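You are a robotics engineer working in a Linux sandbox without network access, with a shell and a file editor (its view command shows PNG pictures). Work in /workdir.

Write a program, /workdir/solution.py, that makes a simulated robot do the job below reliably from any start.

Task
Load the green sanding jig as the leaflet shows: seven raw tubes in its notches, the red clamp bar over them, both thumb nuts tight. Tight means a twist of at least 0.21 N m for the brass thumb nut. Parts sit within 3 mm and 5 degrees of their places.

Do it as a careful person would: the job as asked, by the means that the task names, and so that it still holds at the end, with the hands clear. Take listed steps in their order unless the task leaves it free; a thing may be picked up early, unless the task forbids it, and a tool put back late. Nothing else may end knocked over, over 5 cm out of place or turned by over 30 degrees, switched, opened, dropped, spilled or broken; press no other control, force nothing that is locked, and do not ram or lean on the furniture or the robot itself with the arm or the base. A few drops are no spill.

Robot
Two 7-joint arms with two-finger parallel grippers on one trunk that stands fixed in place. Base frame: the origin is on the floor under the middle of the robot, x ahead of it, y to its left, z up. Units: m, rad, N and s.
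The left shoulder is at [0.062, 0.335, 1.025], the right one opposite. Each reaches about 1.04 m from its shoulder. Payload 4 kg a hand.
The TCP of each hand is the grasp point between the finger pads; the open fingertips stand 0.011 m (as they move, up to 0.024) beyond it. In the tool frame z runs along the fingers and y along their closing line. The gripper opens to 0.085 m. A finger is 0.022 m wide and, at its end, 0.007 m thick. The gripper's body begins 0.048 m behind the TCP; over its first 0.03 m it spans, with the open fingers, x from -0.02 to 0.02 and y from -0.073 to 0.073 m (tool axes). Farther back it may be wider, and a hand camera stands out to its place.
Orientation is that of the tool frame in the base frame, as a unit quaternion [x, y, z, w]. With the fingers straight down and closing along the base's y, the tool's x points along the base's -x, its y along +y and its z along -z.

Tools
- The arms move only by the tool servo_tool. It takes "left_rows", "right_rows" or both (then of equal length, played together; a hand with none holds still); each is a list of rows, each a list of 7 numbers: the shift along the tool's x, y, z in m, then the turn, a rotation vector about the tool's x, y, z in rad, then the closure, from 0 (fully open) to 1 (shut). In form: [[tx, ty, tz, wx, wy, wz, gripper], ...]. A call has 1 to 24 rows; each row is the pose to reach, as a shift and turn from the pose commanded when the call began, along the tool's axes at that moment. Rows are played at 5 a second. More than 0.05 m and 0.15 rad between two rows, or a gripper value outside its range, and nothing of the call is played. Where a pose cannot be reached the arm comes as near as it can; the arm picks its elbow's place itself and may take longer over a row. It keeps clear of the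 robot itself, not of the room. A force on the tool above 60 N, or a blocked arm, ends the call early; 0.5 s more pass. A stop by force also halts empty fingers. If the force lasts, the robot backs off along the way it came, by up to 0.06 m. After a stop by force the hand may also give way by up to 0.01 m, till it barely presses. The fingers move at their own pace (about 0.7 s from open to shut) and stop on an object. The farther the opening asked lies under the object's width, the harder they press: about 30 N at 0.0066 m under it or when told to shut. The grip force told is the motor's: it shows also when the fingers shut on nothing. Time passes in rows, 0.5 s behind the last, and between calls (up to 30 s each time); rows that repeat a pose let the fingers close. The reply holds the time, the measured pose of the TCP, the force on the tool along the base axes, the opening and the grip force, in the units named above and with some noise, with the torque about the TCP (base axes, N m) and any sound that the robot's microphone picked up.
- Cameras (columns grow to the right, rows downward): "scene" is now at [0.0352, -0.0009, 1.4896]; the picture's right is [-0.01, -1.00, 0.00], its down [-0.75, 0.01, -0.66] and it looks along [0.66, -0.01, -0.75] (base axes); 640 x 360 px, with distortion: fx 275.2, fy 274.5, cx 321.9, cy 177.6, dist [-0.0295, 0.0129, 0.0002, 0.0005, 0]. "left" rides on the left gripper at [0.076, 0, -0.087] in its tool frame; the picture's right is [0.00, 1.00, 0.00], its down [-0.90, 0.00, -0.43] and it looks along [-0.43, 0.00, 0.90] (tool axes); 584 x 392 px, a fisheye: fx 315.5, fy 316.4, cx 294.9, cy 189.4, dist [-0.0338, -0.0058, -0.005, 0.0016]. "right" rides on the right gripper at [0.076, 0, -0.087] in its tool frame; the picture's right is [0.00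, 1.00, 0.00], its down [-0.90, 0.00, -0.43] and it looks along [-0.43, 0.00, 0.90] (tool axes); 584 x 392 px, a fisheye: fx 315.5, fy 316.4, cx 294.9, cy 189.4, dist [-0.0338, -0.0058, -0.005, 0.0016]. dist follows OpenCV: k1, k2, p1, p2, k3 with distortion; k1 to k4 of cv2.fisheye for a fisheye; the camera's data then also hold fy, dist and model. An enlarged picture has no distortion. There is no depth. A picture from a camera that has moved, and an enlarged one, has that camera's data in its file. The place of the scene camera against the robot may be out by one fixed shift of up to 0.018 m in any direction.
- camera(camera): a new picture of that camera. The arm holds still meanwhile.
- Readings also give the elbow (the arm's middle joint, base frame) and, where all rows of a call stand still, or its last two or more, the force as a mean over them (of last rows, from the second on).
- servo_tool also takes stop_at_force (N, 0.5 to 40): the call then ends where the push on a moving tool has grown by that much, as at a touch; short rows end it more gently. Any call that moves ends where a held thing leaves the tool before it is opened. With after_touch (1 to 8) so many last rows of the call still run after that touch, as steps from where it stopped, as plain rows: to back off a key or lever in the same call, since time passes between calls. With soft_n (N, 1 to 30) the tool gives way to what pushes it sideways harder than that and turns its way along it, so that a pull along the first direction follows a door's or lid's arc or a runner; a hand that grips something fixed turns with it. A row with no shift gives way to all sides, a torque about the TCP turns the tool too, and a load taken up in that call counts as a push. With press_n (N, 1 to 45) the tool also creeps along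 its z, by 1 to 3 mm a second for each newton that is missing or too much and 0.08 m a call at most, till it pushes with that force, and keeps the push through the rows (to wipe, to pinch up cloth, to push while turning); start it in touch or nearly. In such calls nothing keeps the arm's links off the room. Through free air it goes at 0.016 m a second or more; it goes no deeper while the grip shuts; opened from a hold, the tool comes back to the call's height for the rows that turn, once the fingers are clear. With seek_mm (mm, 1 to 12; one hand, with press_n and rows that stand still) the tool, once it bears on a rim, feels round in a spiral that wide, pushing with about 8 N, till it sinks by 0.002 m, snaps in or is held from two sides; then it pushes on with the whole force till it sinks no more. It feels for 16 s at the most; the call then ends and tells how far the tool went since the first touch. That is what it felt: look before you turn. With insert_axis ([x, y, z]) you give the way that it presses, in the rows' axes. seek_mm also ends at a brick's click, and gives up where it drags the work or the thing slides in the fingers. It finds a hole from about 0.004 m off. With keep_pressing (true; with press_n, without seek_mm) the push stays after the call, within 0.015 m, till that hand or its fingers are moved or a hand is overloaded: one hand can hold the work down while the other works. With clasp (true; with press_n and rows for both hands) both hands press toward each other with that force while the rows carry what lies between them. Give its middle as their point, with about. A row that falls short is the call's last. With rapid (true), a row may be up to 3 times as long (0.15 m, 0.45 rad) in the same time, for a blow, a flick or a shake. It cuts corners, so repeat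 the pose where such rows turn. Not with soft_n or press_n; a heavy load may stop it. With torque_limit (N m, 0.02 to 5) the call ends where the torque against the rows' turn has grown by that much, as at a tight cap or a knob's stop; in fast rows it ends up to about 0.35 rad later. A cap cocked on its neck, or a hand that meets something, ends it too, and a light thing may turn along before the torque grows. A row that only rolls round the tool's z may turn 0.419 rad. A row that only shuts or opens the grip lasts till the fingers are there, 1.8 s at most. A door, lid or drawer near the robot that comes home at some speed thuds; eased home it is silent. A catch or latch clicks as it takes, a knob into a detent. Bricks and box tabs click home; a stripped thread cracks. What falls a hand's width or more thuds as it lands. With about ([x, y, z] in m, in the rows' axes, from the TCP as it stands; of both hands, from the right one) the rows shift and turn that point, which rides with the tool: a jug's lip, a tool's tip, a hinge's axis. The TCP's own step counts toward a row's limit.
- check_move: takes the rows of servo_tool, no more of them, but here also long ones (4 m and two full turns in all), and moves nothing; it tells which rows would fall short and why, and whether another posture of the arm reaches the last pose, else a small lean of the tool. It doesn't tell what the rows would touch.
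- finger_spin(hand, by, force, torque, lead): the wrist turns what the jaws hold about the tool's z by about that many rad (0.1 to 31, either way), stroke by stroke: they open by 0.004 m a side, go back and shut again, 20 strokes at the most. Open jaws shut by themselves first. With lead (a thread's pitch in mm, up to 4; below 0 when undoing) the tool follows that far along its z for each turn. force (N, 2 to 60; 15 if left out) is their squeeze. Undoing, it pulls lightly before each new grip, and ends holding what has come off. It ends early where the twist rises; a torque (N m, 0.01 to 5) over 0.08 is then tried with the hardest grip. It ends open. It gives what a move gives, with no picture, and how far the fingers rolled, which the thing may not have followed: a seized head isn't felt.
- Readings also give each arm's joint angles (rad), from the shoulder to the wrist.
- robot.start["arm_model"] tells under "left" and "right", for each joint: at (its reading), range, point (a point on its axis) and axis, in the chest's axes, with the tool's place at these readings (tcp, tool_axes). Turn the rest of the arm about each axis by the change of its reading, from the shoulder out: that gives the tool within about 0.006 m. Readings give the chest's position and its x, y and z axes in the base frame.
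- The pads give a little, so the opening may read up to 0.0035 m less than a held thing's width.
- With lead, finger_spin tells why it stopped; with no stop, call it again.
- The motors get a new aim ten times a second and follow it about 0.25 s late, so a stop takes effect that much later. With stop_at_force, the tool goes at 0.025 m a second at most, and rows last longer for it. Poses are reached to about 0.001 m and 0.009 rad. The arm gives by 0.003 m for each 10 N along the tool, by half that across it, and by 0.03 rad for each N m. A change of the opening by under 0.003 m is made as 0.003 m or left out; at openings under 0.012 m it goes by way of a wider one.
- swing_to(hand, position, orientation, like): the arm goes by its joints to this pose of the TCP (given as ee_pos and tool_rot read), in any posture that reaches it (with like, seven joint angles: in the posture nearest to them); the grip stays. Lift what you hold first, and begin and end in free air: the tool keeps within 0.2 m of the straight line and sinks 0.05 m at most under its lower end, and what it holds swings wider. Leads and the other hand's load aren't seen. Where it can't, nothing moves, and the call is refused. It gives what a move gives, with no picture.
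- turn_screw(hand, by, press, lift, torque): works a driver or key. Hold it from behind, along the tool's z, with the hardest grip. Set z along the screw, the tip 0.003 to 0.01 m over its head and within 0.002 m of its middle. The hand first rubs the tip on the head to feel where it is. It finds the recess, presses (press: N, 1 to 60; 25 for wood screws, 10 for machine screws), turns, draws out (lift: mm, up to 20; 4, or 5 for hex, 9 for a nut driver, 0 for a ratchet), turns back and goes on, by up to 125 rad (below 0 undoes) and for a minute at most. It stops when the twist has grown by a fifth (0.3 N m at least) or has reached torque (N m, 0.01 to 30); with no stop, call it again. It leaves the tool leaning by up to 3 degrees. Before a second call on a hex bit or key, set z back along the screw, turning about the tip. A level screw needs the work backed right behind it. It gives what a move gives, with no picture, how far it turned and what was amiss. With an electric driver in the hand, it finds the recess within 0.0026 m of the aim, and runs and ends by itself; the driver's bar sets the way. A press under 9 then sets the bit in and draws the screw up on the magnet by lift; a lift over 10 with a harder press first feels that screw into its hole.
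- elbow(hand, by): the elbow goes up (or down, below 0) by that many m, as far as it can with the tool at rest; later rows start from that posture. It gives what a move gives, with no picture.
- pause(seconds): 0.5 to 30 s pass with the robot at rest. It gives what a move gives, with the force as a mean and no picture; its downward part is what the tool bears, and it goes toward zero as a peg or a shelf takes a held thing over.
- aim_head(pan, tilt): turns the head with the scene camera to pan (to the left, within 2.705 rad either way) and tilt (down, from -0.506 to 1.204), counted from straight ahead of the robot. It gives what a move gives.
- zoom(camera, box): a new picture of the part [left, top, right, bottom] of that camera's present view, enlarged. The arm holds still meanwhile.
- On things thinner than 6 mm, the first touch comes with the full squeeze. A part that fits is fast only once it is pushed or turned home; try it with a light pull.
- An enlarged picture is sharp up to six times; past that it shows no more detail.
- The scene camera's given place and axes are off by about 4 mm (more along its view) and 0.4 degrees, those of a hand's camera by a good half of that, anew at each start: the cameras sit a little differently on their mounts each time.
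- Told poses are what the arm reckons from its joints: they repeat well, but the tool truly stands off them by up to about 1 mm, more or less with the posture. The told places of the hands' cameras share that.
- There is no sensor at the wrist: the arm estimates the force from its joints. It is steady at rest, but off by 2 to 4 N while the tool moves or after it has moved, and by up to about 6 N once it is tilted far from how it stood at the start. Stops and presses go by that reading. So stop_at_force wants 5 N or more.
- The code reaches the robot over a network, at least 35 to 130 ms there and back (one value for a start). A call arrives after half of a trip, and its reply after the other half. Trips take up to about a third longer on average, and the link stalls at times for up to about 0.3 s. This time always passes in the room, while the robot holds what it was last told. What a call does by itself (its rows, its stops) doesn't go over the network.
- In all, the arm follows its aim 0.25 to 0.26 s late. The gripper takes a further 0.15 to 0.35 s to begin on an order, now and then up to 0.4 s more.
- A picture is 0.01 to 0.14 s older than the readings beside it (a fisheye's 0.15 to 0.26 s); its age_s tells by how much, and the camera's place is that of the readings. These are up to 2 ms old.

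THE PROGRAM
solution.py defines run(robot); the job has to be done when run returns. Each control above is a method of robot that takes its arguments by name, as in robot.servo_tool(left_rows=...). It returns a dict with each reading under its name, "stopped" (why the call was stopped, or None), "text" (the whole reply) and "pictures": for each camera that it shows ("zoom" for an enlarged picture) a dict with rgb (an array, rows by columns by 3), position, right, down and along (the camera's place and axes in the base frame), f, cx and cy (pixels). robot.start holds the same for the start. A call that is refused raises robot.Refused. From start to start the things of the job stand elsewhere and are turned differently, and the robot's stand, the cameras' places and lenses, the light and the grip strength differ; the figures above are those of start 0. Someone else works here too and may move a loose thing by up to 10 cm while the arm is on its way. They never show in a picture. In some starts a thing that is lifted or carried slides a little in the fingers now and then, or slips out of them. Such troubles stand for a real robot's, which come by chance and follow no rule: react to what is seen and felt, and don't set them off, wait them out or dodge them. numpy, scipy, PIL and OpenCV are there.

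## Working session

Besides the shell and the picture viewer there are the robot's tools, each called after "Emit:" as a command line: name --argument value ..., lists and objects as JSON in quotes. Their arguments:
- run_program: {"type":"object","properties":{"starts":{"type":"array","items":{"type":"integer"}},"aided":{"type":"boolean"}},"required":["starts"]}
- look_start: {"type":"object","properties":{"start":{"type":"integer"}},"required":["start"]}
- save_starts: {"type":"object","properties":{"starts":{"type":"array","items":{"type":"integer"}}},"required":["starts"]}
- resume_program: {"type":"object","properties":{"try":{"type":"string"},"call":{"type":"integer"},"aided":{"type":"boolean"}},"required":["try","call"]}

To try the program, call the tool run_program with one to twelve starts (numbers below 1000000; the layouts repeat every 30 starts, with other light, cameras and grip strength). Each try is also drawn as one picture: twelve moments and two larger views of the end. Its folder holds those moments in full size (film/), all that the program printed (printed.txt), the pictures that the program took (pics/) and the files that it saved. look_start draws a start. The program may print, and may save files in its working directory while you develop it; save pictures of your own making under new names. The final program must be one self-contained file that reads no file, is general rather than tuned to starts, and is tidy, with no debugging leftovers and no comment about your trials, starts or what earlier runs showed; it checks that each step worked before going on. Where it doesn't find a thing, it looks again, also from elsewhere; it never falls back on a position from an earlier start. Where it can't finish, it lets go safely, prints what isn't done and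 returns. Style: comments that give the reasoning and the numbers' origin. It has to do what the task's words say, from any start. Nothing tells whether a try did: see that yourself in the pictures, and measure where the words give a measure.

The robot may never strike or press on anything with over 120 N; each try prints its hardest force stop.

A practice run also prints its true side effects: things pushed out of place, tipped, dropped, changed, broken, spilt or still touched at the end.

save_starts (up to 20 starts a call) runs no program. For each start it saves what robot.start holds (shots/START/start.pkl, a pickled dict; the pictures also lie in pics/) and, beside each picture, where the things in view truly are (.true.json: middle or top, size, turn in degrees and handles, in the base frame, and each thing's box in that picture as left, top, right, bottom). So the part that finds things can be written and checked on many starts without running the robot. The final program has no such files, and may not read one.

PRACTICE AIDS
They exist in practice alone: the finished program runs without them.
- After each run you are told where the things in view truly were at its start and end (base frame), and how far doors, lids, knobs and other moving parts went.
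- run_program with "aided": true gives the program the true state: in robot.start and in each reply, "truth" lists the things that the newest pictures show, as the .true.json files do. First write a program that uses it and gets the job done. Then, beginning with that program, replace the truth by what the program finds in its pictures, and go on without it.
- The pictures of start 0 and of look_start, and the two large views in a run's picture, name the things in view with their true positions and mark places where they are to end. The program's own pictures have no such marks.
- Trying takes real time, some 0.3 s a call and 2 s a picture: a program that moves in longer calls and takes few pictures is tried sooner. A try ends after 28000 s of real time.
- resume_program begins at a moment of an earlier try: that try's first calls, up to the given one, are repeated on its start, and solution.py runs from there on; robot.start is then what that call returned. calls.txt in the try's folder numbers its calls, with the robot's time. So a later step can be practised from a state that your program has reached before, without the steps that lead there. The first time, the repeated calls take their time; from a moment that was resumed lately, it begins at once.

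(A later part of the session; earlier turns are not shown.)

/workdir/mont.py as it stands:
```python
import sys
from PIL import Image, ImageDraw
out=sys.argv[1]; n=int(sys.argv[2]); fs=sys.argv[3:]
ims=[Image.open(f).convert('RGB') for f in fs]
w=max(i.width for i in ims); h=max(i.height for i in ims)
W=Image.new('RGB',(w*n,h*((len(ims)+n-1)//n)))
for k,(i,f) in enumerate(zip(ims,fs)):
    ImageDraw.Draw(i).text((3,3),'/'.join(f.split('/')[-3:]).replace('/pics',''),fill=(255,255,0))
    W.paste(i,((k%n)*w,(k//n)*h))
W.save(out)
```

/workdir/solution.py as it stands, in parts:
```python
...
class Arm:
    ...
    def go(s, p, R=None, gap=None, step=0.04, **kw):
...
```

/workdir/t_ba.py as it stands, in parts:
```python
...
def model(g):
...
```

View /workdir/tmp/m.png

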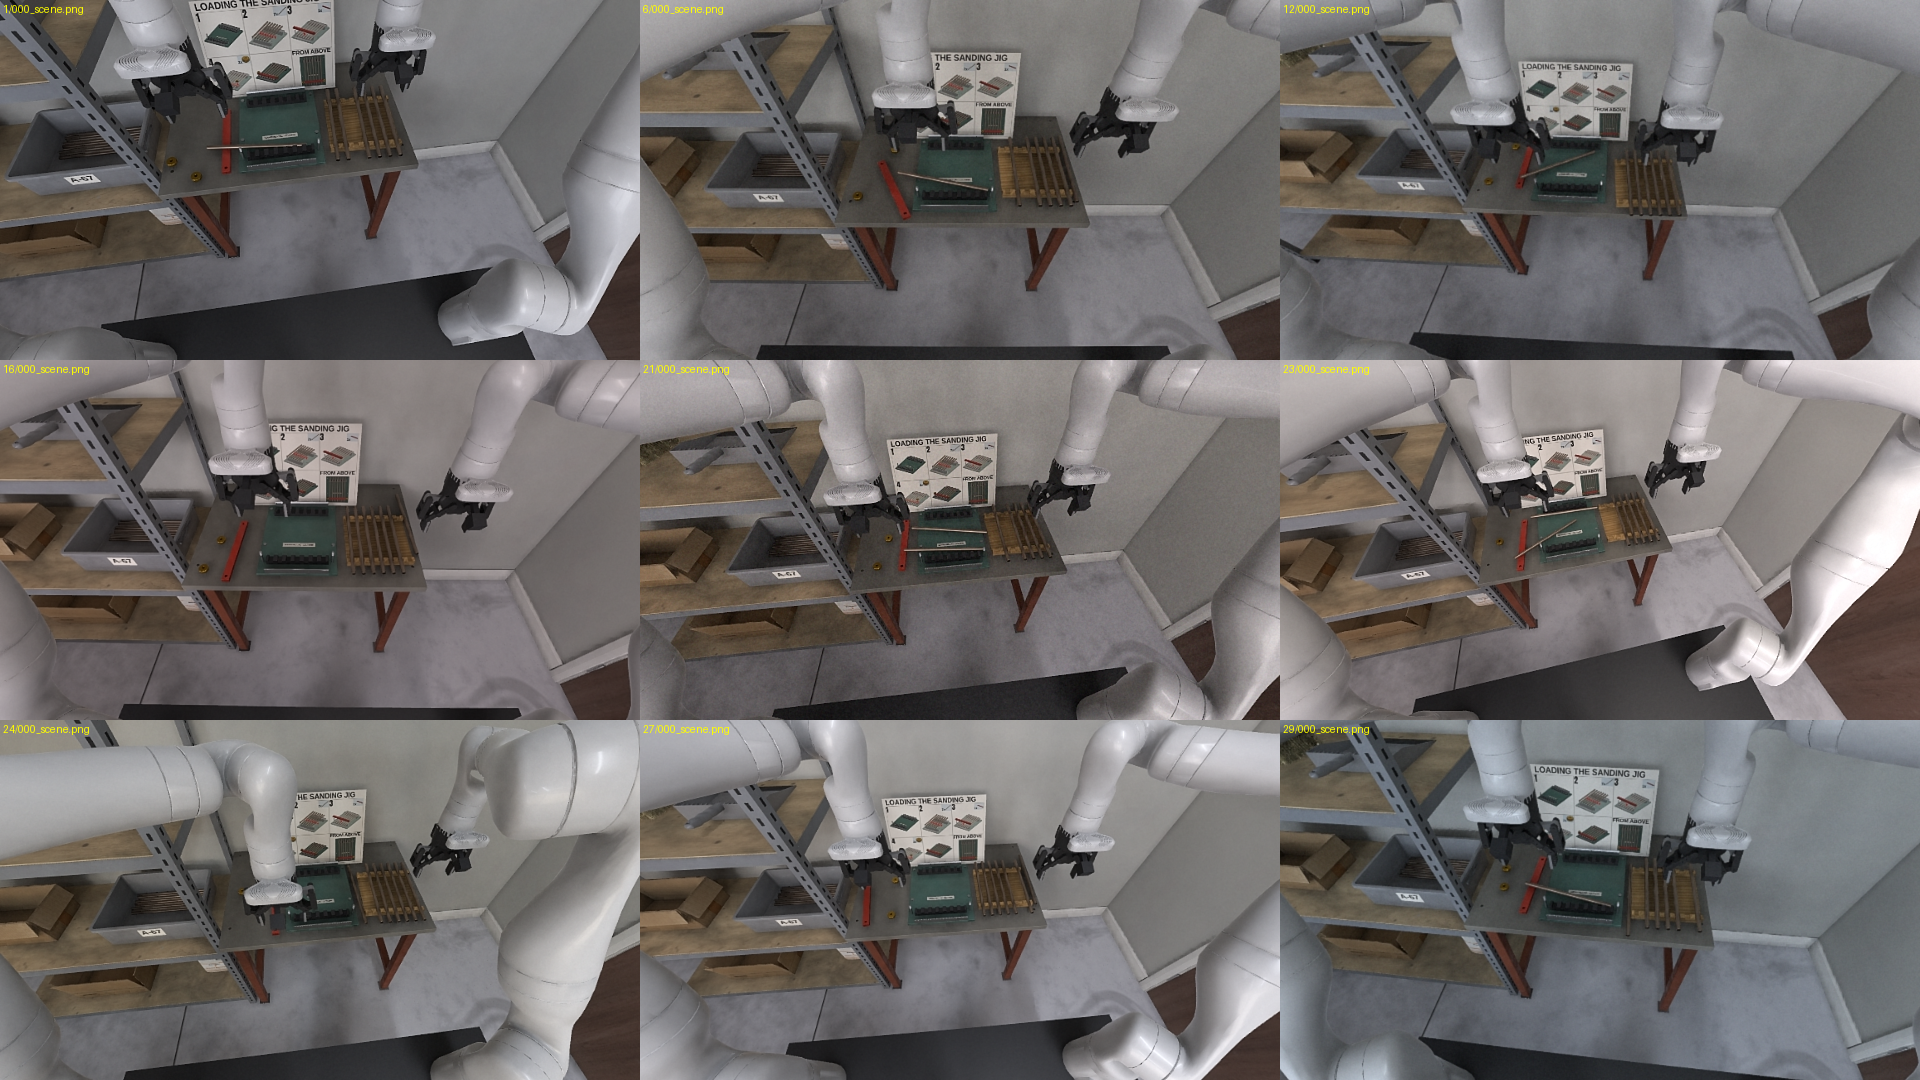

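```bash
mkdir -p /workdir/src; cd /workdir; cat > src/a_head.py <<'E'
import itertools

import cv2
import numpy as np
from scipy.optimize import least_squares
from scipy.spatial.transform import Rotation

BENCH_Z = 0.740
UP = np.array([0.0, 0.0, 1.0])


class Trouble(Exception):
    """A step cannot be done."""


def turn_z(angle):
    c, s = np.cos(angle), np.sin(angle)
    return np.array([[c, -s, 0.0], [s, c, 0.0], [0.0, 0.0, 1.0]])


def wrap(angle, period=2 * np.pi):
    return (angle + period / 2) % period - period / 2
E
cat > src/c_arm.py <<'E'


# ---------------------------------------------------------------------------------- arms
# A pose is [x, y, z, heading, tilt, roll] in the jig's frame. With all three angles zero
# the fingers point down, close along y, and the hand camera is on the far side. Heading
# turns that about the vertical, tilt swings the fingers toward the camera's side and roll
# swings them to the left.
FINGERS_DOWN = Rotation.from_euler('x', np.pi)
FULL_GAP = 0.085
LENS = np.array([0.076, 0.0, -0.087])          # the hand camera in the tool frame
LENS_AXES = np.array([[0.0, 1.0, 0.0], [-0.9027, 0.0, -0.4303], [-0.4303, 0.0, 0.9027]])
WRIST_BACK = 0.3095                            # wrist centre behind the TCP (arm model)
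REACH = 0.712                                  # shoulder to wrist; 0.735 is a straight arm
PARK = (0.36, 0.41, 0.97)                      # base frame: off the bench, out of the head's view


def attitude(poses):
    """The tool's rotation for a pose, or for rows of poses."""
    return Rotation.from_euler('ZXY', np.asarray(poses)[..., [3, 5, 4]] * [1, 1, -1]) * FINGERS_DOWN


def raised(pose, by):
    return pose + [0, 0, by, 0, 0, 0]


def steps(start, goals, step):
    """Poses along straight legs, spaced well inside servo_tool's 0.05 m and 0.15 rad."""
    path = []
    for goal in goals:
        change = goal - start
        count = int(max(np.linalg.norm(change[:3]) / step, np.abs(change[3:]).sum() / 0.11)) + 1
        path += [start + change * (i + 1) / count for i in range(count)]
        start = goal
    return np.array(path)


class Arm:
    def __init__(self, robot, side, jig):
        self.robot, self.side = robot, side
        self.sign = 1 if side == 'left' else -1
        self.eye = Camera(robot, side, jig, self)
        self.model = {key: np.array(value, float) for key, value in robot.start['arm_model'][side].items()}
        self.chest = np.array(robot.start['chest position'])
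        self.closure = 0.0
        self.read(robot.start)

    def read(self, reply):
        self.told_position = np.array(reply[self.side + '_ee_pos'])
        self.told_rotation = Rotation.from_quat(reply[self.side + '_tool_rot'])
        self.joints = np.array(reply[self.side + '_joint angles'])
        self.gap = reply[self.side + '_finger_gap']
        self.force = np.array(reply[self.side + '_force'])
        return reply

    def to_base(self, poses):
        x, y, yaw = self.eye.jig
        poses = np.array(poses, float)
        poses[..., :3] = poses[..., :3] @ turn_z(yaw).T + [x, y, BENCH_Z]
        poses[..., 3] += yaw
        return poses

    def from_base(self, points):
        x, y, yaw = self.eye.jig
        return (np.asarray(points) - [x, y, BENCH_Z]) @ turn_z(yaw)

    @property
    def shoulder(self):
        return self.from_base(self.chest + self.model['point'][1])

    @property
    def pose(self):
        """The measured pose. Its heading counts whole turns of the last joint, so that a
        straight leg to any ordinary heading unwinds the wrist instead of jamming it."""
        position = self.from_base(self.told_position)
        heading, roll, tilt = (self.told_rotation * FINGERS_DOWN.inv()).as_euler('ZXY')
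        out = position - self.shoulder
        wound = np.arctan2(out[1], out[0]) + self.joints[6] * np.sign(self.model['axis'][6][2])
        return np.r_[position, wound + wrap(heading - self.eye.jig[2] - wound), -tilt, roll]

    def forward(self, joints):
        """TCP, tool axes, joint places and joint axes (base frame) at these joint angles."""
        turn, shift, places, axes = np.eye(3), self.chest, [], []
        for angle, point, axis in zip(joints - self.model['at'], self.model['point'], self.model['axis']):
            places.append(turn @ point + shift)
            axes.append(turn @ axis)
            turn = turn @ cv2.Rodrigues(axis * angle)[0]
            shift = places[-1] - turn @ point
        return turn @ self.model['tcp'] + shift, turn @ self.model['tool_axes'].T, np.array(places), np.array(axes)

    def foresee(self, joints, path):
        """Joint angles and joint places along a path. The servo takes the smallest joint
        change for each step, so a least-norm solution foretells where the elbow will go."""
        path = self.to_base(path)
        for goal, axes_wanted in zip(path, attitude(path).as_matrix()):
            for _ in range(2):
                tcp, tool, places, axes = self.forward(joints)
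                jacobian = np.vstack([np.cross(axes, tcp - places).T, axes.T])
                miss = np.r_[goal[:3] - tcp, Rotation.from_matrix(axes_wanted @ tool.T).as_rotvec()]
                joints = joints + jacobian.T @ np.linalg.solve(jacobian @ jacobian.T + 1e-5 * np.eye(6), miss)
            yield joints, self.from_base(places)

    def move(self, *goals, gap=None, step=0.04, **options):
        """Go through the goals; returns why the arm stopped early, or None."""
        if gap is not None:
            self.closure = 1 - gap / FULL_GAP
        path = self.to_base(steps(self.pose, goals, step))
        path = np.vstack([path, path[-1], path[-1]])       # two more rows let the arm settle
        for part in np.array_split(path, len(path) // 20 + 1):
            back = self.told_rotation.inv()
            rows = np.c_[back.apply(part[:, :3] - self.told_position), (back * attitude(part)).as_rotvec(),
                         np.full(len(part), self.closure)]
            stopped = self.play(rows, **options)
            if stopped:
                return stopped
        return None

    def play(self, rows, **options):
        return self.read(self.robot.servo_tool(**{self.side + '_rows': np.asarray(rows).tolist()}, **options))['stopped']

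    def set_gap(self, gap):
        self.closure = 1 - gap / FULL_GAP
        self.play([[0, 0, 0, 0, 0, 0, self.closure]])

    @property
    def park_pose(self):
        return np.r_[self.from_base(np.array(PARK) * [1, self.sign, 1]), 0, 0, 0]

    @property
    def park_joints(self):
        """The parked posture with the elbow straight above the shoulder-wrist line."""
        upright = np.array([0, 0.1, 0, 1.9, 0, 1.1, 0])
        upright_position = self.from_base(self.forward(upright)[0])
        return list(self.foresee(upright, steps(np.r_[upright_position, 0, 0, 0], [self.park_pose], 0.01)))[-1][0]

    def park(self):
        self.move(self.park_pose)
        if np.abs(self.joints - self.park_joints).max() > 0.15:
            goal = self.to_base(self.park_pose)
            self.read(self.robot.swing_to(hand=self.side, position=goal[:3].tolist(),
                                          orientation=attitude(goal).as_quat().tolist(), like=self.park_joints.tolist()))

    def viewing(self, target, heading, tilt, height):
        """The pose that shows the target in the middle of the part of the picture that the
        fingers leave free (0.25 rad above its axis), drawn toward the shoulder if too far."""
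        pose = np.array([0, 0, 0, heading, tilt, 0.0])
        tool = attitude(pose)
        sight = tool.apply([0, -0.25, 1] @ LENS_AXES)
        pose[:3] = target + sight * height / sight[2] - tool.apply(LENS)
        out = pose[:3] - tool.apply([0, 0, WRIST_BACK]) - self.shoulder
        pose[:2] -= out[:2] * max(0, 1 - np.sqrt((REACH - 0.015) ** 2 - out[2] ** 2) / np.hypot(*out[:2]))
        return pose
E
cat > src/b_cam.py <<'E'


# ------------------------------------------------------------------------------- cameras
class Camera:
    """One camera with its own mounting error and its own idea of where the jig stands."""

    def __init__(self, robot, name, jig, arm=None):
        self.robot, self.name, self.arm = robot, name, arm
        self.jig = np.array(jig, float)        # x, y and turn of the jig in the base frame
        self.mount = np.zeros(6)               # shift and turn of the true camera, in its own axes
        self.raw = robot.start['pictures'][name]

    def told(self, picture):
        """Place and axes (base frame) that the robot reckons for a picture."""
        axes = np.array([picture['right'], picture['down'], picture['along']])
        if self.arm is None:
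            return np.array(picture['position']), axes
        # The hand camera's place is taken from the TCP reading, which the moves go by too.
        return self.arm.told_position + LENS @ LENS_AXES.T @ axes, axes

    def place(self, position, axes):
        """The true place and axes, in the jig's frame, for a told place and axes."""
        x, y, yaw = self.jig
        position = position + self.mount[:3] @ axes - [x, y, BENCH_Z]
        return position @ turn_z(yaw), cv2.Rodrigues(self.mount[3:])[0] @ axes @ turn_z(yaw)

    def look(self, points):
        """An enlarged picture of the part of the view that holds these points."""
        if self.arm is None:
            told = self.told(self.raw)
        else:
            tool = self.arm.told_rotation
            told = self.arm.told_position + tool.apply(LENS), tool.apply(LENS_AXES)
        position, axes = self.place(*told)
        local = (np.asarray(points) - position) @ axes.T
        slope = local[:, :2] / local[:, 2:]
        height, width = self.raw['rgb'].shape[:2]
        if self.arm is not None:               # a fisheye's pixels go with the angle
            slope[:, 1] = np.minimum(slope[:, 1], 0.15)
            size = np.linalg.norm(slope, axis=1, keepdims=True) + 1e-9
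            slope *= np.arctan(size) / size
        pixels = slope * self.raw['f'] + [self.raw['cx'], self.raw['cy']]
        middle = (pixels.max(0) + pixels.min(0)) / 2
        half = np.clip(np.ptp(pixels, axis=0) / 2 + 8, width / 12, [width / 2, height / 2])   # sharp up to six times
        middle = np.clip(middle, half, [width, height] - half)
        box = [int(v) for v in np.r_[middle - half, middle + half]]
        return View(self, self.robot.zoom(camera=self.name, box=box)['pictures']['zoom'])


class View:
    """An enlarged picture: a plain pinhole image."""

    def __init__(self, camera, picture):
        self.camera, self.told = camera, camera.told(picture)
        self.rgb = picture['rgb']
        self.f, self.centre = picture['f'], np.array([picture['cx'], picture['cy']])
E
cat > src/t_collect.py <<'E'


import pickle, time
LOG=[]
def rec(tag,cam,points):
    t=time.time()
    v=cam.look(points)
    LOG.append(dict(tag=tag,cam=cam.name,told=v.told,rgb=np.array(v.rgb),f=v.f,centre=v.centre,truth=LAST[0].get('truth'),joints=None if cam.arm is None else cam.arm.joints))
    return LAST[0].get('truth')
LAST=[None]
class Spy:
    def __init__(s,r): s.r=r; s.start=r.start; s.Refused=r.Refused
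    def __getattr__(s,n):
        f=getattr(s.r,n)
        def g(**k):
            o=f(**k); LAST[0]=o; return o
        return g
def rect(x0,x1,y0,y1,z=0.01): return np.array([[x,y,z] for x in np.linspace(x0,x1,5) for y in np.linspace(y0,y1,5)])
def run(robot):
    robot=Spy(robot); t0=time.time()
    jig=[0.7,0.028,0]
    L,R=Arm(robot,'left',jig),Arm(robot,'right',jig)
    for A in (L,R):
        print(A.pose,A.joints); A.park(); print(A.joints,A.park_joints,np.round((A.pose-A.park_pose)*1000,1),LAST[0]['clock'])
    robot.aim_head(pan=0,tilt=0.84)
    o=robot.camera(camera='scene'); truth=o['truth']
    lf=[t for t in truth if t['name']=='leaflet'][0]
    jig=[lf['centre'][0]-0.234,lf['centre'][1],0]
    S=Camera(robot,'scene',jig); S.raw=o['pictures']['scene']
    L.eye.jig=R.eye.jig=np.array(jig)
    rec('wide',S,rect(-0.3,0.3,-0.55,0.5))
    rec('bench',S,rect(-0.24,0.2,-0.42,0.36))
    rec('jig',S,rect(-0.17,0.17,-0.14,0.14))
    rec('right',S,rect(-0.24,0.2,-0.42,-0.12))
    rec('left',S,rect(-0.2,0.2,0.12,0.36))
    def jf(t): return np.array(t['centre'])-[jig[0],jig[1],0.74]
    for A in (R,L):
        s=-A.sign
        for tx,ty,h,tl,H in ((-0.06,0,-0.4,0.35,0.25),(0.07,0,0,0.45,0.25),(-0.06,-0.02,0.7,0.25,0.22),(-0.04,-0.07,1.5,0.3,0.2),(-0.04,0.06,1.5,0.45,0.2)):
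            p=A.viewing(np.array([tx,ty*s,0.01]),h*s,tl,H)
            st=A.move(p); print(A.side,st,np.round((A.pose-p)*1000,1),A.joints)
            rec('cal',A.eye,rect(-0.16,0.16,-0.13,0.13))
        names=['raw tube'] if A is R else ['red clamp bar','brass thumb nut']
        T=[t for t in truth if t['name'] in names]
        if A is R:
            T.sort(key=lambda t:-t['centre'][1]); T=T[:3]+T[-1:]
        for t in T:
            c=jf(t); h=wrap(np.radians(t['yaw'])-0.3*s,np.pi)+0.3*s if 'nut' not in t['name'] else 0.3
            u=np.array([np.cos(h),np.sin(h),0]); n=np.cross(UP,u)
            half={'raw':0.15,'red':0.127,'bra':0.0}[t['name'][:3]]
            p=A.viewing(c+u*half*0.62,h,0.42,0.2 if half else 0.17)
            p[1]=min(p[1],0.27)
            st=A.move(p); print(A.side,t['name'],st,np.round((A.pose-p)*1000,1),A.joints)
            rec(t['name'],A.eye,np.array([c+u*a+n*b for a in (-0.03,half/2,half+0.03) for b in (-0.03,0.03)])); LOG[-1]['thing']=t
        A.park(); print(A.joints,LAST[0]['clock'])
    for d in LOG: d['rgb']=cv2.imencode('.png',d['rgb'])[1]
    pickle.dump(dict(log=LOG,jig=jig,truth=truth,raw={k:{a:b for a,b in v.items() if a!='rgb'} for k,v in robot.start['pictures'].items()}),open('collect.pkl','wb'))
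    print('real',time.time()-t0)
E
cat src/a_head.py src/b_cam.py src/c_arm.py src/t_collect.py > solution.py
```

```text
(no output)
```

Emit:
run_program --starts '[21,24]' --aided true

```text
start 21: the program crashed; ended at 20 s after 8 calls; force stops 0; side effects: none; picture: runs/012_start21/film.png
truly, at the start (base frame, m): raw tube middle [0.685, -0.373, 0.762], turned 0.0 degrees; raw tube middle [0.685, -0.342, 0.762], turned 0.0 degrees; raw tube middle [0.685, -0.311, 0.762], turned 0.0 degrees; raw tube middle [0.685, -0.28, 0.762], turned 0.0 degrees; raw tube middle [0.617, 0.005, 0.757], turned 85.0 degrees; raw tube middle [0.685, -0.218, 0.762], turned 0.0 degrees; raw tube middle [0.715, -0.019, 0.756], turned 79.0 degrees; red clamp bar middle [0.675, 0.158, 0.746], turned -2.0 degrees; brass thumb nut middle [0.571, 0.249, 0.748], turned -78.0 degrees; brass thumb nut middle [0.699, 0.219, 0.748], turned -117.0 degrees; long wooden cradle middle [0.685, -0.28, 0.751], turned 0.0 degrees
truly, at the end (base frame, m): raw tube middle [0.685, -0.373, 0.762], turned 0.0 degrees; raw tube middle [0.685, -0.342, 0.762], turned 0.0 degrees; raw tube middle [0.685, -0.311, 0.762], turned 0.0 degrees; raw tube middle [0.685, -0.28, 0.762], turned 0.0 degrees; raw tube middle [0.617, 0.005, 0.757], turned 85.0 degrees; raw tube middle [0.685, -0.218, 0.762], turned 0.0 degrees; raw tube middle [0.715, -0.019, 0.756], turned 79.0 degrees; red clamp bar middle [0.675, 0.158, 0.746], turned -2.0 degrees; brass thumb nut middle [0.571, 0.249, 0.748], turned -78.0 degrees; brass thumb nut middle [0.699, 0.219, 0.748], turned -117.0 degrees; long wooden cradle middle [0.685, -0.28, 0.751], turned 0.0 degrees
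[-2.64100000e-01  1.18000000e-01  3.35800000e-01 -3.14159265e+00
 -0.00000000e+00  2.22044605e-16] [-0.052  0.339 -0.721  1.442  0.222  1.445  2.475]
[-0.223  0.098  0.052  2.021 -0.012  1.021  0.283] [-0.16774352  0.09741221  0.10643597  2.02211808 -0.01210726  1.02251436
  0.27984833] [-0.1  0.  -0.2 -2.   2.  -6. ] 8.9
[-2.32900000e-01 -3.06000000e-01  3.18000000e-01  3.14159265e+00
 -0.00000000e+00  1.99999933e-03] [-0.682  0.574 -1.365  1.504  0.562  1.517  2.463]
[-0.192  0.096  0.077  2.023 -0.007  1.021  0.269] [-0.16781411  0.09752039  0.10639674  2.02186549 -0.01198985  1.02280274
  0.27995472] [-0.4  0.3  0.3 -4.   0.  -2. ] 19.0
Traceback (most recent call last):
  File "solution.py", line 256, in run
    lf=[t for t in truth if t['name']=='leaflet'][0]
       ~~~~~~~~~~~~~~~~~~~~~~~~~~~~~~~~~~~~~~~~~~^^^
IndexError: list index out of range

start 24: the program crashed; ended at 18 s after 7 calls; force stops 0; side effects: none; picture: runs/012_start24/film.png
truly, at the start (base frame, m): raw tube middle [0.662, -0.438, 0.762], turned -2.0 degrees; raw tube middle [0.663, -0.407, 0.762], turned -2.0 degrees; raw tube middle [0.664, -0.376, 0.762], turned -2.0 degrees; raw tube middle [0.666, -0.345, 0.762], turned -2.0 degrees; raw tube middle [0.667, -0.314, 0.762], turned -2.0 degrees; raw tube middle [0.668, -0.283, 0.762], turned -2.0 degrees; raw tube middle [0.682, -0.221, 0.746], turned 2.0 degrees; red clamp bar middle [0.647, 0.094, 0.746], turned 1.0 degrees; brass thumb nut middle [0.728, 0.222, 0.748], turned 67.0 degrees; brass thumb nut middle [0.833, 0.17, 0.748], turned -2.0 degrees; long wooden cradle middle [0.666, -0.345, 0.751], turned -2.0 degrees
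truly, at the end (base frame, m): raw tube middle [0.662, -0.438, 0.762], turned -2.0 degrees; raw tube middle [0.663, -0.407, 0.762], turned -2.0 degrees; raw tube middle [0.664, -0.376, 0.762], turned -2.0 degrees; raw tube middle [0.666, -0.345, 0.762], turned -2.0 degrees; raw tube middle [0.667, -0.314, 0.762], turned -2.0 degrees; raw tube middle [0.668, -0.283, 0.762], turned -2.0 degrees; raw tube middle [0.682, -0.221, 0.746], turned 2.0 degrees; red clamp bar middle [0.647, 0.094, 0.746], turned 1.0 degrees; brass thumb nut middle [0.728, 0.222, 0.748], turned 67.0 degrees; brass thumb nut middle [0.833, 0.17, 0.748], turned -2.0 degrees; long wooden cradle middle [0.666, -0.345, 0.751], turned -2.0 degrees
[-3.25600000e-01  7.20000000e-03  3.00900000e-01 -3.13959265e+00
  4.00001200e-06  3.99999067e-03] [ 0.431  0.339 -0.447  1.501  0.147  1.333  2.25 ]
[-0.065  0.096  0.213  2.021 -0.017  1.028  0.288] [-0.16763025  0.09824706  0.10612643  2.02141403 -0.01212614  1.02238843
  0.2796599 ] [ 0.4 -0.1  1.2 -4.  -2.   6. ] 7.4
[-1.94800000e-01 -3.99200000e-01  2.72300000e-01 -3.14159265e+00
 -0.00000000e+00  2.22044605e-16] [ 0.52   0.457  0.934  1.548 -0.374  1.326 -2.684]
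[-0.08   0.096  0.202  2.026 -0.023  1.019  0.29 ] [-0.16803392  0.09821053  0.10645911  2.0212273  -0.01214078  1.02279169
  0.28023937] [ 0.3 -0.2 -0.2 -4.   2.   0. ] 16.5
Traceback (most recent call last):
  File "solution.py", line 256, in run
    lf=[t for t in truth if t['name']=='leaflet'][0]
       ~~~~~~~~~~~~~~~~~~~~~~~~~~~~~~~~~~~~~~~~~~^^^
IndexError: list index out of range
```

```bash
cd /workdir; python - <<'E'
s=open('src/t_collect.py').read()
s=s.replace("""    lf=[t for t in truth if t['name']=='leaflet'][0]
    jig=[lf['centre'][0]-0.234,lf['centre'][1],0]
""","""    p=o['pictures']['scene']
    X,Y=np.meshgrid(np.arange(0.4,1.0,0.002),np.arange(-0.5,0.5,0.002),indexing='ij')
    c=(np.stack([X,Y,X*0+0.755],-1)-p['position'])@np.array([p['right'],p['down'],p['along']]).T
    im=cv2.remap(np.array(p['rgb']),np.float32(c[...,0]/c[...,2]*p['f']+p['cx']),np.float32(c[...,1]/c[...,2]*p['f']+p['cy']),cv2.INTER_LINEAR)
    a=np.log((im[...,0]+4.)/(im[...,1]+4.)); g=np.float32(a<np.median(a)-0.15)
    k=np.argmax(cv2.blur(cv2.blur(g,(128,158)),(9,9))); jig=[X.flat[k],Y.flat[k],0]; print(jig)
""")
open('src/t_collect.py','w').write(s)
s=open('src/c_arm.py').read()
s=s.replace("PARK = (0.36,","PARK = (0.39,")
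s=s.replace("if np.abs(self.joints - self.park_joints).max() > 0.15:","if np.linalg.norm(self.forward(self.joints)[2] - self.forward(self.park_joints)[2], axis=1).max() > 0.04:")
open('src/c_arm.py','w').write(s)
E
cat src/a_head.py src/b_cam.py src/c_arm.py src/t_collect.py > solution.py
```

```text
(no output)
```

Emit:
run_program --starts '[21,24]' --aided true

```text
start 21: the program ran to its end; ended at 67 s after 48 calls; force stops 0; side effects: none; picture: runs/013_start21/film.png
truly, at the start (base frame, m): raw tube middle [0.685, -0.373, 0.762], turned 0.0 degrees; raw tube middle [0.685, -0.342, 0.762], turned 0.0 degrees; raw tube middle [0.685, -0.311, 0.762], turned 0.0 degrees; raw tube middle [0.685, -0.28, 0.762], turned 0.0 degrees; raw tube middle [0.617, 0.005, 0.757], turned 85.0 degrees; raw tube middle [0.685, -0.218, 0.762], turned 0.0 degrees; raw tube middle [0.715, -0.019, 0.756], turned 79.0 degrees; red clamp bar middle [0.675, 0.158, 0.746], turned -2.0 degrees; brass thumb nut middle [0.571, 0.249, 0.748], turned -78.0 degrees; brass thumb nut middle [0.699, 0.219, 0.748], turned -117.0 degrees; long wooden cradle middle [0.685, -0.28, 0.751], turned 0.0 degrees
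truly, at the end (base frame, m): raw tube middle [0.685, -0.373, 0.762], turned 0.0 degrees; raw tube middle [0.685, -0.342, 0.762], turned 0.0 degrees; raw tube middle [0.685, -0.311, 0.762], turned 0.0 degrees; raw tube middle [0.685, -0.28, 0.762], turned 0.0 degrees; raw tube middle [0.617, 0.005, 0.757], turned 85.0 degrees; raw tube middle [0.685, -0.218, 0.762], turned 0.0 degrees; raw tube middle [0.715, -0.019, 0.756], turned 79.0 degrees; red clamp bar middle [0.675, 0.158, 0.746], turned -2.0 degrees; brass thumb nut middle [0.571, 0.249, 0.748], turned -78.0 degrees; brass thumb nut middle [0.699, 0.219, 0.748], turned -117.0 degrees; long wooden cradle middle [0.685, -0.28, 0.751], turned 0.0 degrees
0e-01  3.35800000e-01 -3.14159265e+00
 -0.00000000e+00  2.22044605e-16] [-0.052  0.339 -0.721  1.442  0.222  1.445  2.475]
[-0.29   0.168 -0.056  1.941  0.014  1.033  0.229] [-0.16157994  0.16241986  0.09287498  1.94389799 -0.01743371  1.03590375
  0.26198693] [ 0.2  0.8 -0.7  0.  -0.   2. ] 7.4
[-2.32900000e-01 -3.06000000e-01  3.18000000e-01  3.14159265e+00
 -0.00000000e+00  1.99999933e-03] [-0.682  0.574 -1.365  1.504  0.562  1.517  2.463]
[-0.208  0.164  0.038  1.943 -0.005  1.033  0.248] [-0.16164785  0.16253143  0.09282383  1.94365687 -0.01731206  1.03616921
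  0.26207534] [ 0.5 -0.2 -0.1 -0.   2.  -2. ] 17.3
[np.float64(0.6660000000000003), np.float64(-0.029999999999999583), 0]
right None [-1.3  0.7  0.3  4.1 -0.1  2.6] [ 0.862  0.674  0.138  1.47   0.302  0.88  -1.335]
right None [ 0.1 -0.8  0.2 -2.8 -4.2 -3.5] [ 0.6    0.719  0.021  1.435  0.387  0.649 -0.859]
right None [ 0.4 -0.  -0.3 -2.2  6.3  0.7] [ 0.117  0.656 -0.452  1.667  0.349  0.641 -0.007]
right None [-0.7  0.  -0.3 -0.4 -1.9  2.1] [-0.284  0.965 -0.836  1.36   0.461  0.956  0.997]
right None [ 0.2  0.6 -0.   1.1 -3.3 -0.1] [-0.155  1.031 -0.864  1.33   0.41   0.827  0.929]
right raw tube None [-0.3  0.   0.   0.7  1.9  1.2] [ 0.021  1.03  -0.808  1.227  0.407  0.857  0.81 ]
right raw tube None [ 0.7 -1.  -0.4  2.3  0.7 -0. ] [ 0.061  1.18  -0.796  0.813  0.415  1.07   0.876]
right raw tube None [-0.7  0.5  0.7 -0.   3.   0. ] [ 0.173  0.74  -0.068  1.529  0.293  0.476 -0.449]
right raw tube None [-0.5  0.4 -0.2  0.   3.   0. ] [-0.234  0.74  -0.244  1.564  0.298  0.445 -0.155]
[-0.541  0.187 -0.356  1.925  0.077  1.047  0.15 ] 43.1
left None [-0.4 -0.7  1.7  0.4  4.3 -2.2] [ 0.852  0.768 -0.009  1.278  0.403  1.019 -1.459]
left None [ 0.3 -0.  -0.6 -0.9 -2.2 -3.9] [ 0.623  0.796 -0.094  1.288  0.504  0.759 -0.993]
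left None [-0.1 -0.3  0.7 -4.   1.9  0.6] [ 0.209  0.719 -0.511  1.559  0.456  0.721 -0.176]
left None [-0.3  0.7 -0.2  0.6 -0.4 -0.8] [-0.188  1.005 -0.89   1.312  0.543  0.976  0.857]
left None [ 0.3 -0.2 -0.2  0.4 -3.5 -6. ] [-0.047  1.082 -0.908  1.241  0.499  0.86   0.796]
left red clamp bar None [-0.2  0.4  0.6  2.4  7.3  0.9] [ 0.311  0.749 -0.03   1.58   0.349  0.426 -0.586]
left brass thumb nut None [-0.5 -0.5 -0.2  2.1 -3.9  1.9] [ 0.723  0.595  0.431  2.175  0.298  0.096 -0.991]
left brass thumb nut None [ 0.3 -0.  -0.2 -5.4 -1.  -5.2] [ 0.492  0.744  0.213  1.733  0.304  0.351 -0.925]
[-0.382  0.166 -0.171  1.939  0.037  1.035  0.195] 66.6
real 47.15156102180481

start 24: the program ran to its end; ended at 66 s after 48 calls; force stops 2, the hardest at 91 N; side effects: none; picture: runs/013_start24/film.png
truly, at the start (base frame, m): raw tube middle [0.662, -0.438, 0.762], turned -2.0 degrees; raw tube middle [0.663, -0.407, 0.762], turned -2.0 degrees; raw tube middle [0.664, -0.376, 0.762], turned -2.0 degrees; raw tube middle [0.666, -0.345, 0.762], turned -2.0 degrees; raw tube middle [0.667, -0.314, 0.762], turned -2.0 degrees; raw tube middle [0.668, -0.283, 0.762], turned -2.0 degrees; raw tube middle [0.682, -0.221, 0.746], turned 2.0 degrees; red clamp bar middle [0.647, 0.094, 0.746], turned 1.0 degrees; brass thumb nut middle [0.728, 0.222, 0.748], turned 67.0 degrees; brass thumb nut middle [0.833, 0.17, 0.748], turned -2.0 degrees; long wooden cradle middle [0.666, -0.345, 0.751], turned -2.0 degrees
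truly, at the end (base frame, m): raw tube middle [0.662, -0.438, 0.762], turned -2.0 degrees; raw tube middle [0.663, -0.407, 0.762], turned -2.0 degrees; raw tube middle [0.664, -0.376, 0.762], turned -2.0 degrees; raw tube middle [0.666, -0.345, 0.762], turned -2.0 degrees; raw tube middle [0.667, -0.314, 0.762], turned -2.0 degrees; raw tube middle [0.668, -0.283, 0.762], turned -2.0 degrees; raw tube middle [0.682, -0.221, 0.746], turned 2.0 degrees; red clamp bar middle [0.647, 0.094, 0.746], turned 1.0 degrees; brass thumb nut middle [0.728, 0.222, 0.748], turned 67.0 degrees; brass thumb nut middle [0.833, 0.17, 0.748], turned -2.0 degrees; long wooden cradle middle [0.666, -0.345, 0.751], turned -2.0 degrees; leaflet middle [0.919, -0.072, 0.885], turned -90.0 degrees; dustpan middle [0.77, 0.55, 1.129], turned 0.0 degrees
00e-03  3.00900000e-01 -3.13959265e+00
  4.00001200e-06  3.99999067e-03] [ 0.431  0.339 -0.447  1.501  0.147  1.333  2.25 ]
[-0.031  0.162  0.236  1.948 -0.035  1.033  0.284] [-0.16145749  0.16324064  0.09261127  1.9431265  -0.0174127   1.03585948
  0.26180974] [ 0.9  0.2  0.1 -2.   2.   8. ] 7.4
[-1.94800000e-01 -3.99200000e-01  2.72300000e-01 -3.14159265e+00
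 -0.00000000e+00  2.22044605e-16] [ 0.52   0.457  0.934  1.548 -0.374  1.326 -2.684]
[ 0.054  0.164  0.344  1.951 -0.065  1.035  0.319] [-0.16186799  0.16320623  0.09289041  1.94296137 -0.01744469  1.03623393
  0.26234549] [ 0.4 -0.5 -0.2  0.   2.   0. ] 14.8
[np.float64(0.6660000000000003), np.float64(-0.06199999999999961), 0]
right None [ 0.   0.4 -0.1 -0.7 -3.4  0.6] [ 0.962  0.649  0.374  1.557  0.115  0.803 -1.154]
right None [-0.3 -0.5  0.1 -0.9  4.  -3.9] [ 0.663  0.684  0.204  1.52   0.182  0.56  -0.663]
right None [ 0.2  0.5  0.8  1.9 -3.1  3.6] [ 0.138  0.613 -0.311  1.7    0.164  0.623  0.204]
right None [-0.3 -0.3 -0.8 -4.  -1.7 -3.1] [-0.278  0.901 -0.672  1.381  0.276  0.922  1.175]
right None [-0.6 -0.   0.7  3.5  3.8  3.9] [-0.171  0.969 -0.73   1.365  0.211  0.806  1.115]
right raw tube None [ 0.2 -0.1  0.4 -2.4  1.1 -0.8] [ 0.281  0.756  0.131  1.559 -0.044  0.415 -0.136]
right raw tube None [ 0.3  0.2 -0.5 -3.1  2.9  4.1] [ 0.169  0.693  0.113  1.634 -0.054  0.4   -0.089]
right raw tube None [-0.1 -0.4  0.3 -0.8  1.2 -4.6] [ 0.094  0.684  0.086  1.644 -0.051  0.393 -0.031]
right raw tube None [ 0.5  0.2 -0.3  6.3  1.1 -0. ] [-0.262  0.702 -0.079  1.616 -0.059  0.412  0.234]
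[-0.278  0.169 -0.044  1.93   0.009  1.047  0.227] 41.0
left None [-1.6 -1.5  2.2 -1.7 -1.8 -2.6] [ 1.011  0.824  0.246  1.171  0.173  1.052 -1.328]
left None [-0.1 -0.   0.9 -3.4  6.   2.9] [ 0.792  0.834  0.143  1.201  0.269  0.778 -0.869]
left None [-0.1 -0.3  0.1  1.5  2.1 -6.4] [ 0.391  0.71  -0.293  1.501  0.241  0.712 -0.059]
left None [ 0.1  0.6 -0.7 -2.4 -1.9 -1.7] [-0.038  0.948 -0.672  1.274  0.326  0.93   0.96 ]
left None [-0.  -0.6  0.6  4.2 -3.4  4.7] [ 0.089  1.025 -0.705  1.203  0.279  0.813  0.895]
left red clamp bar None [ 0.9 -0.3 -0.6 -2.9 -0.9  1. ] [ 0.627  0.763  0.253  1.567  0.044  0.456 -0.525]
left brass thumb nut None [-0.5  0.4 -0.5  0.8 -0.9 -4.5] [ 0.546  0.796  0.349  1.641 -0.012  0.389 -0.63 ]
left brass thumb nut None [-0.7  0.1 -0.7 -0.5 -4.5  0.4] [ 0.504  1.012  0.332  1.119 -0.042  0.703 -0.644]
[ 0.271  0.555  0.079  1.663  0.024  0.709 -0.208] 65.5
real 46.16226553916931
```

```bash
cd /workdir; tail -5 runs/013_start24/calls.txt; python mont.py tmp/m.png 2 runs/013_start24/film/{10,11}*.png $(ls runs/013_start24/pics/*zoom.png | head -5)
```

```text
44 60.3 s zoom
45 61.9 s servo_tool
46 62.0 s zoom
47 64.1 s servo_tool
48 65.5 s swing_to
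```

View /workdir/tmp/m.png

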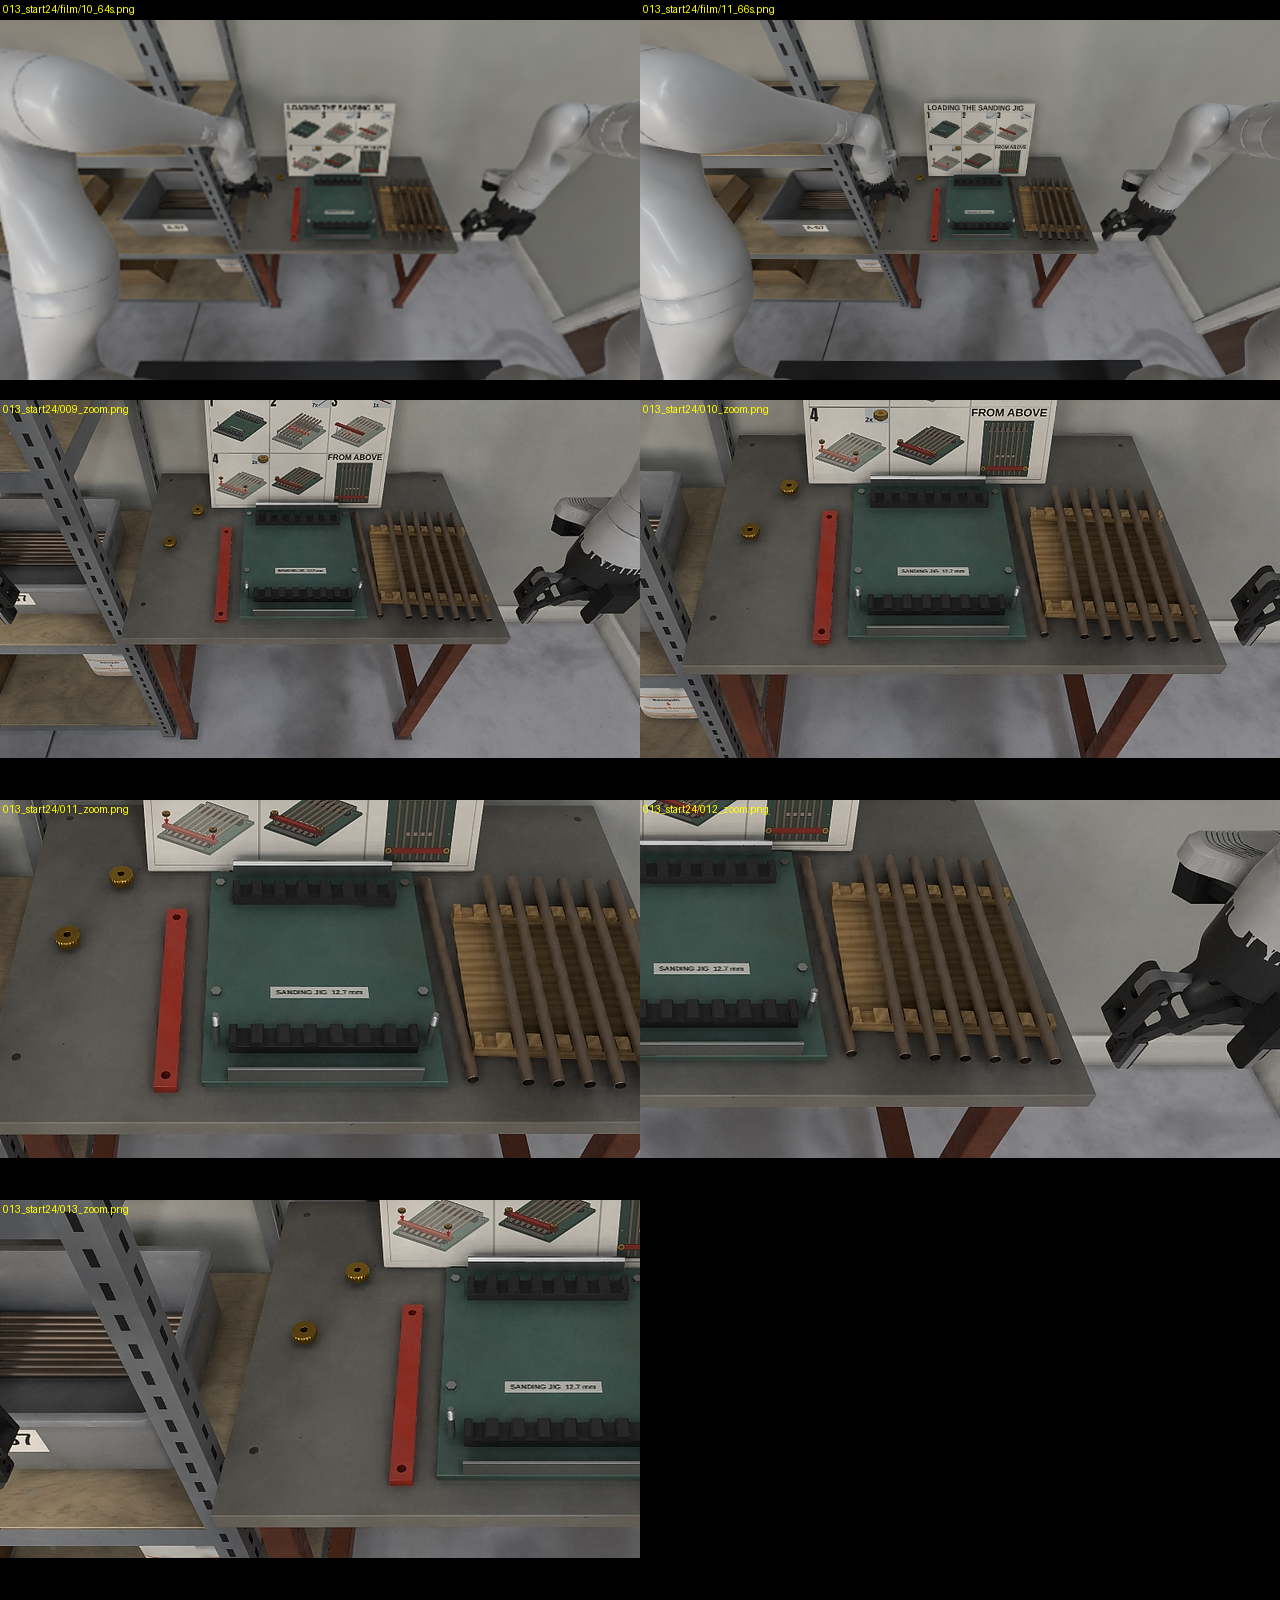

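```bash
cd /workdir; python mont.py tmp/m.png 4 $(ls runs/013_start21/pics/*zoom.png | tail -17 | head -16); python - <<'E'
from PIL import Image
i=Image.open('/workdir/tmp/m.png'); print(i.size); i.resize((i.width*3//4,i.height*3//4),Image.LANCZOS).save('/workdir/tmp/m.png')
E
```

```text
(2336, 2336)
```

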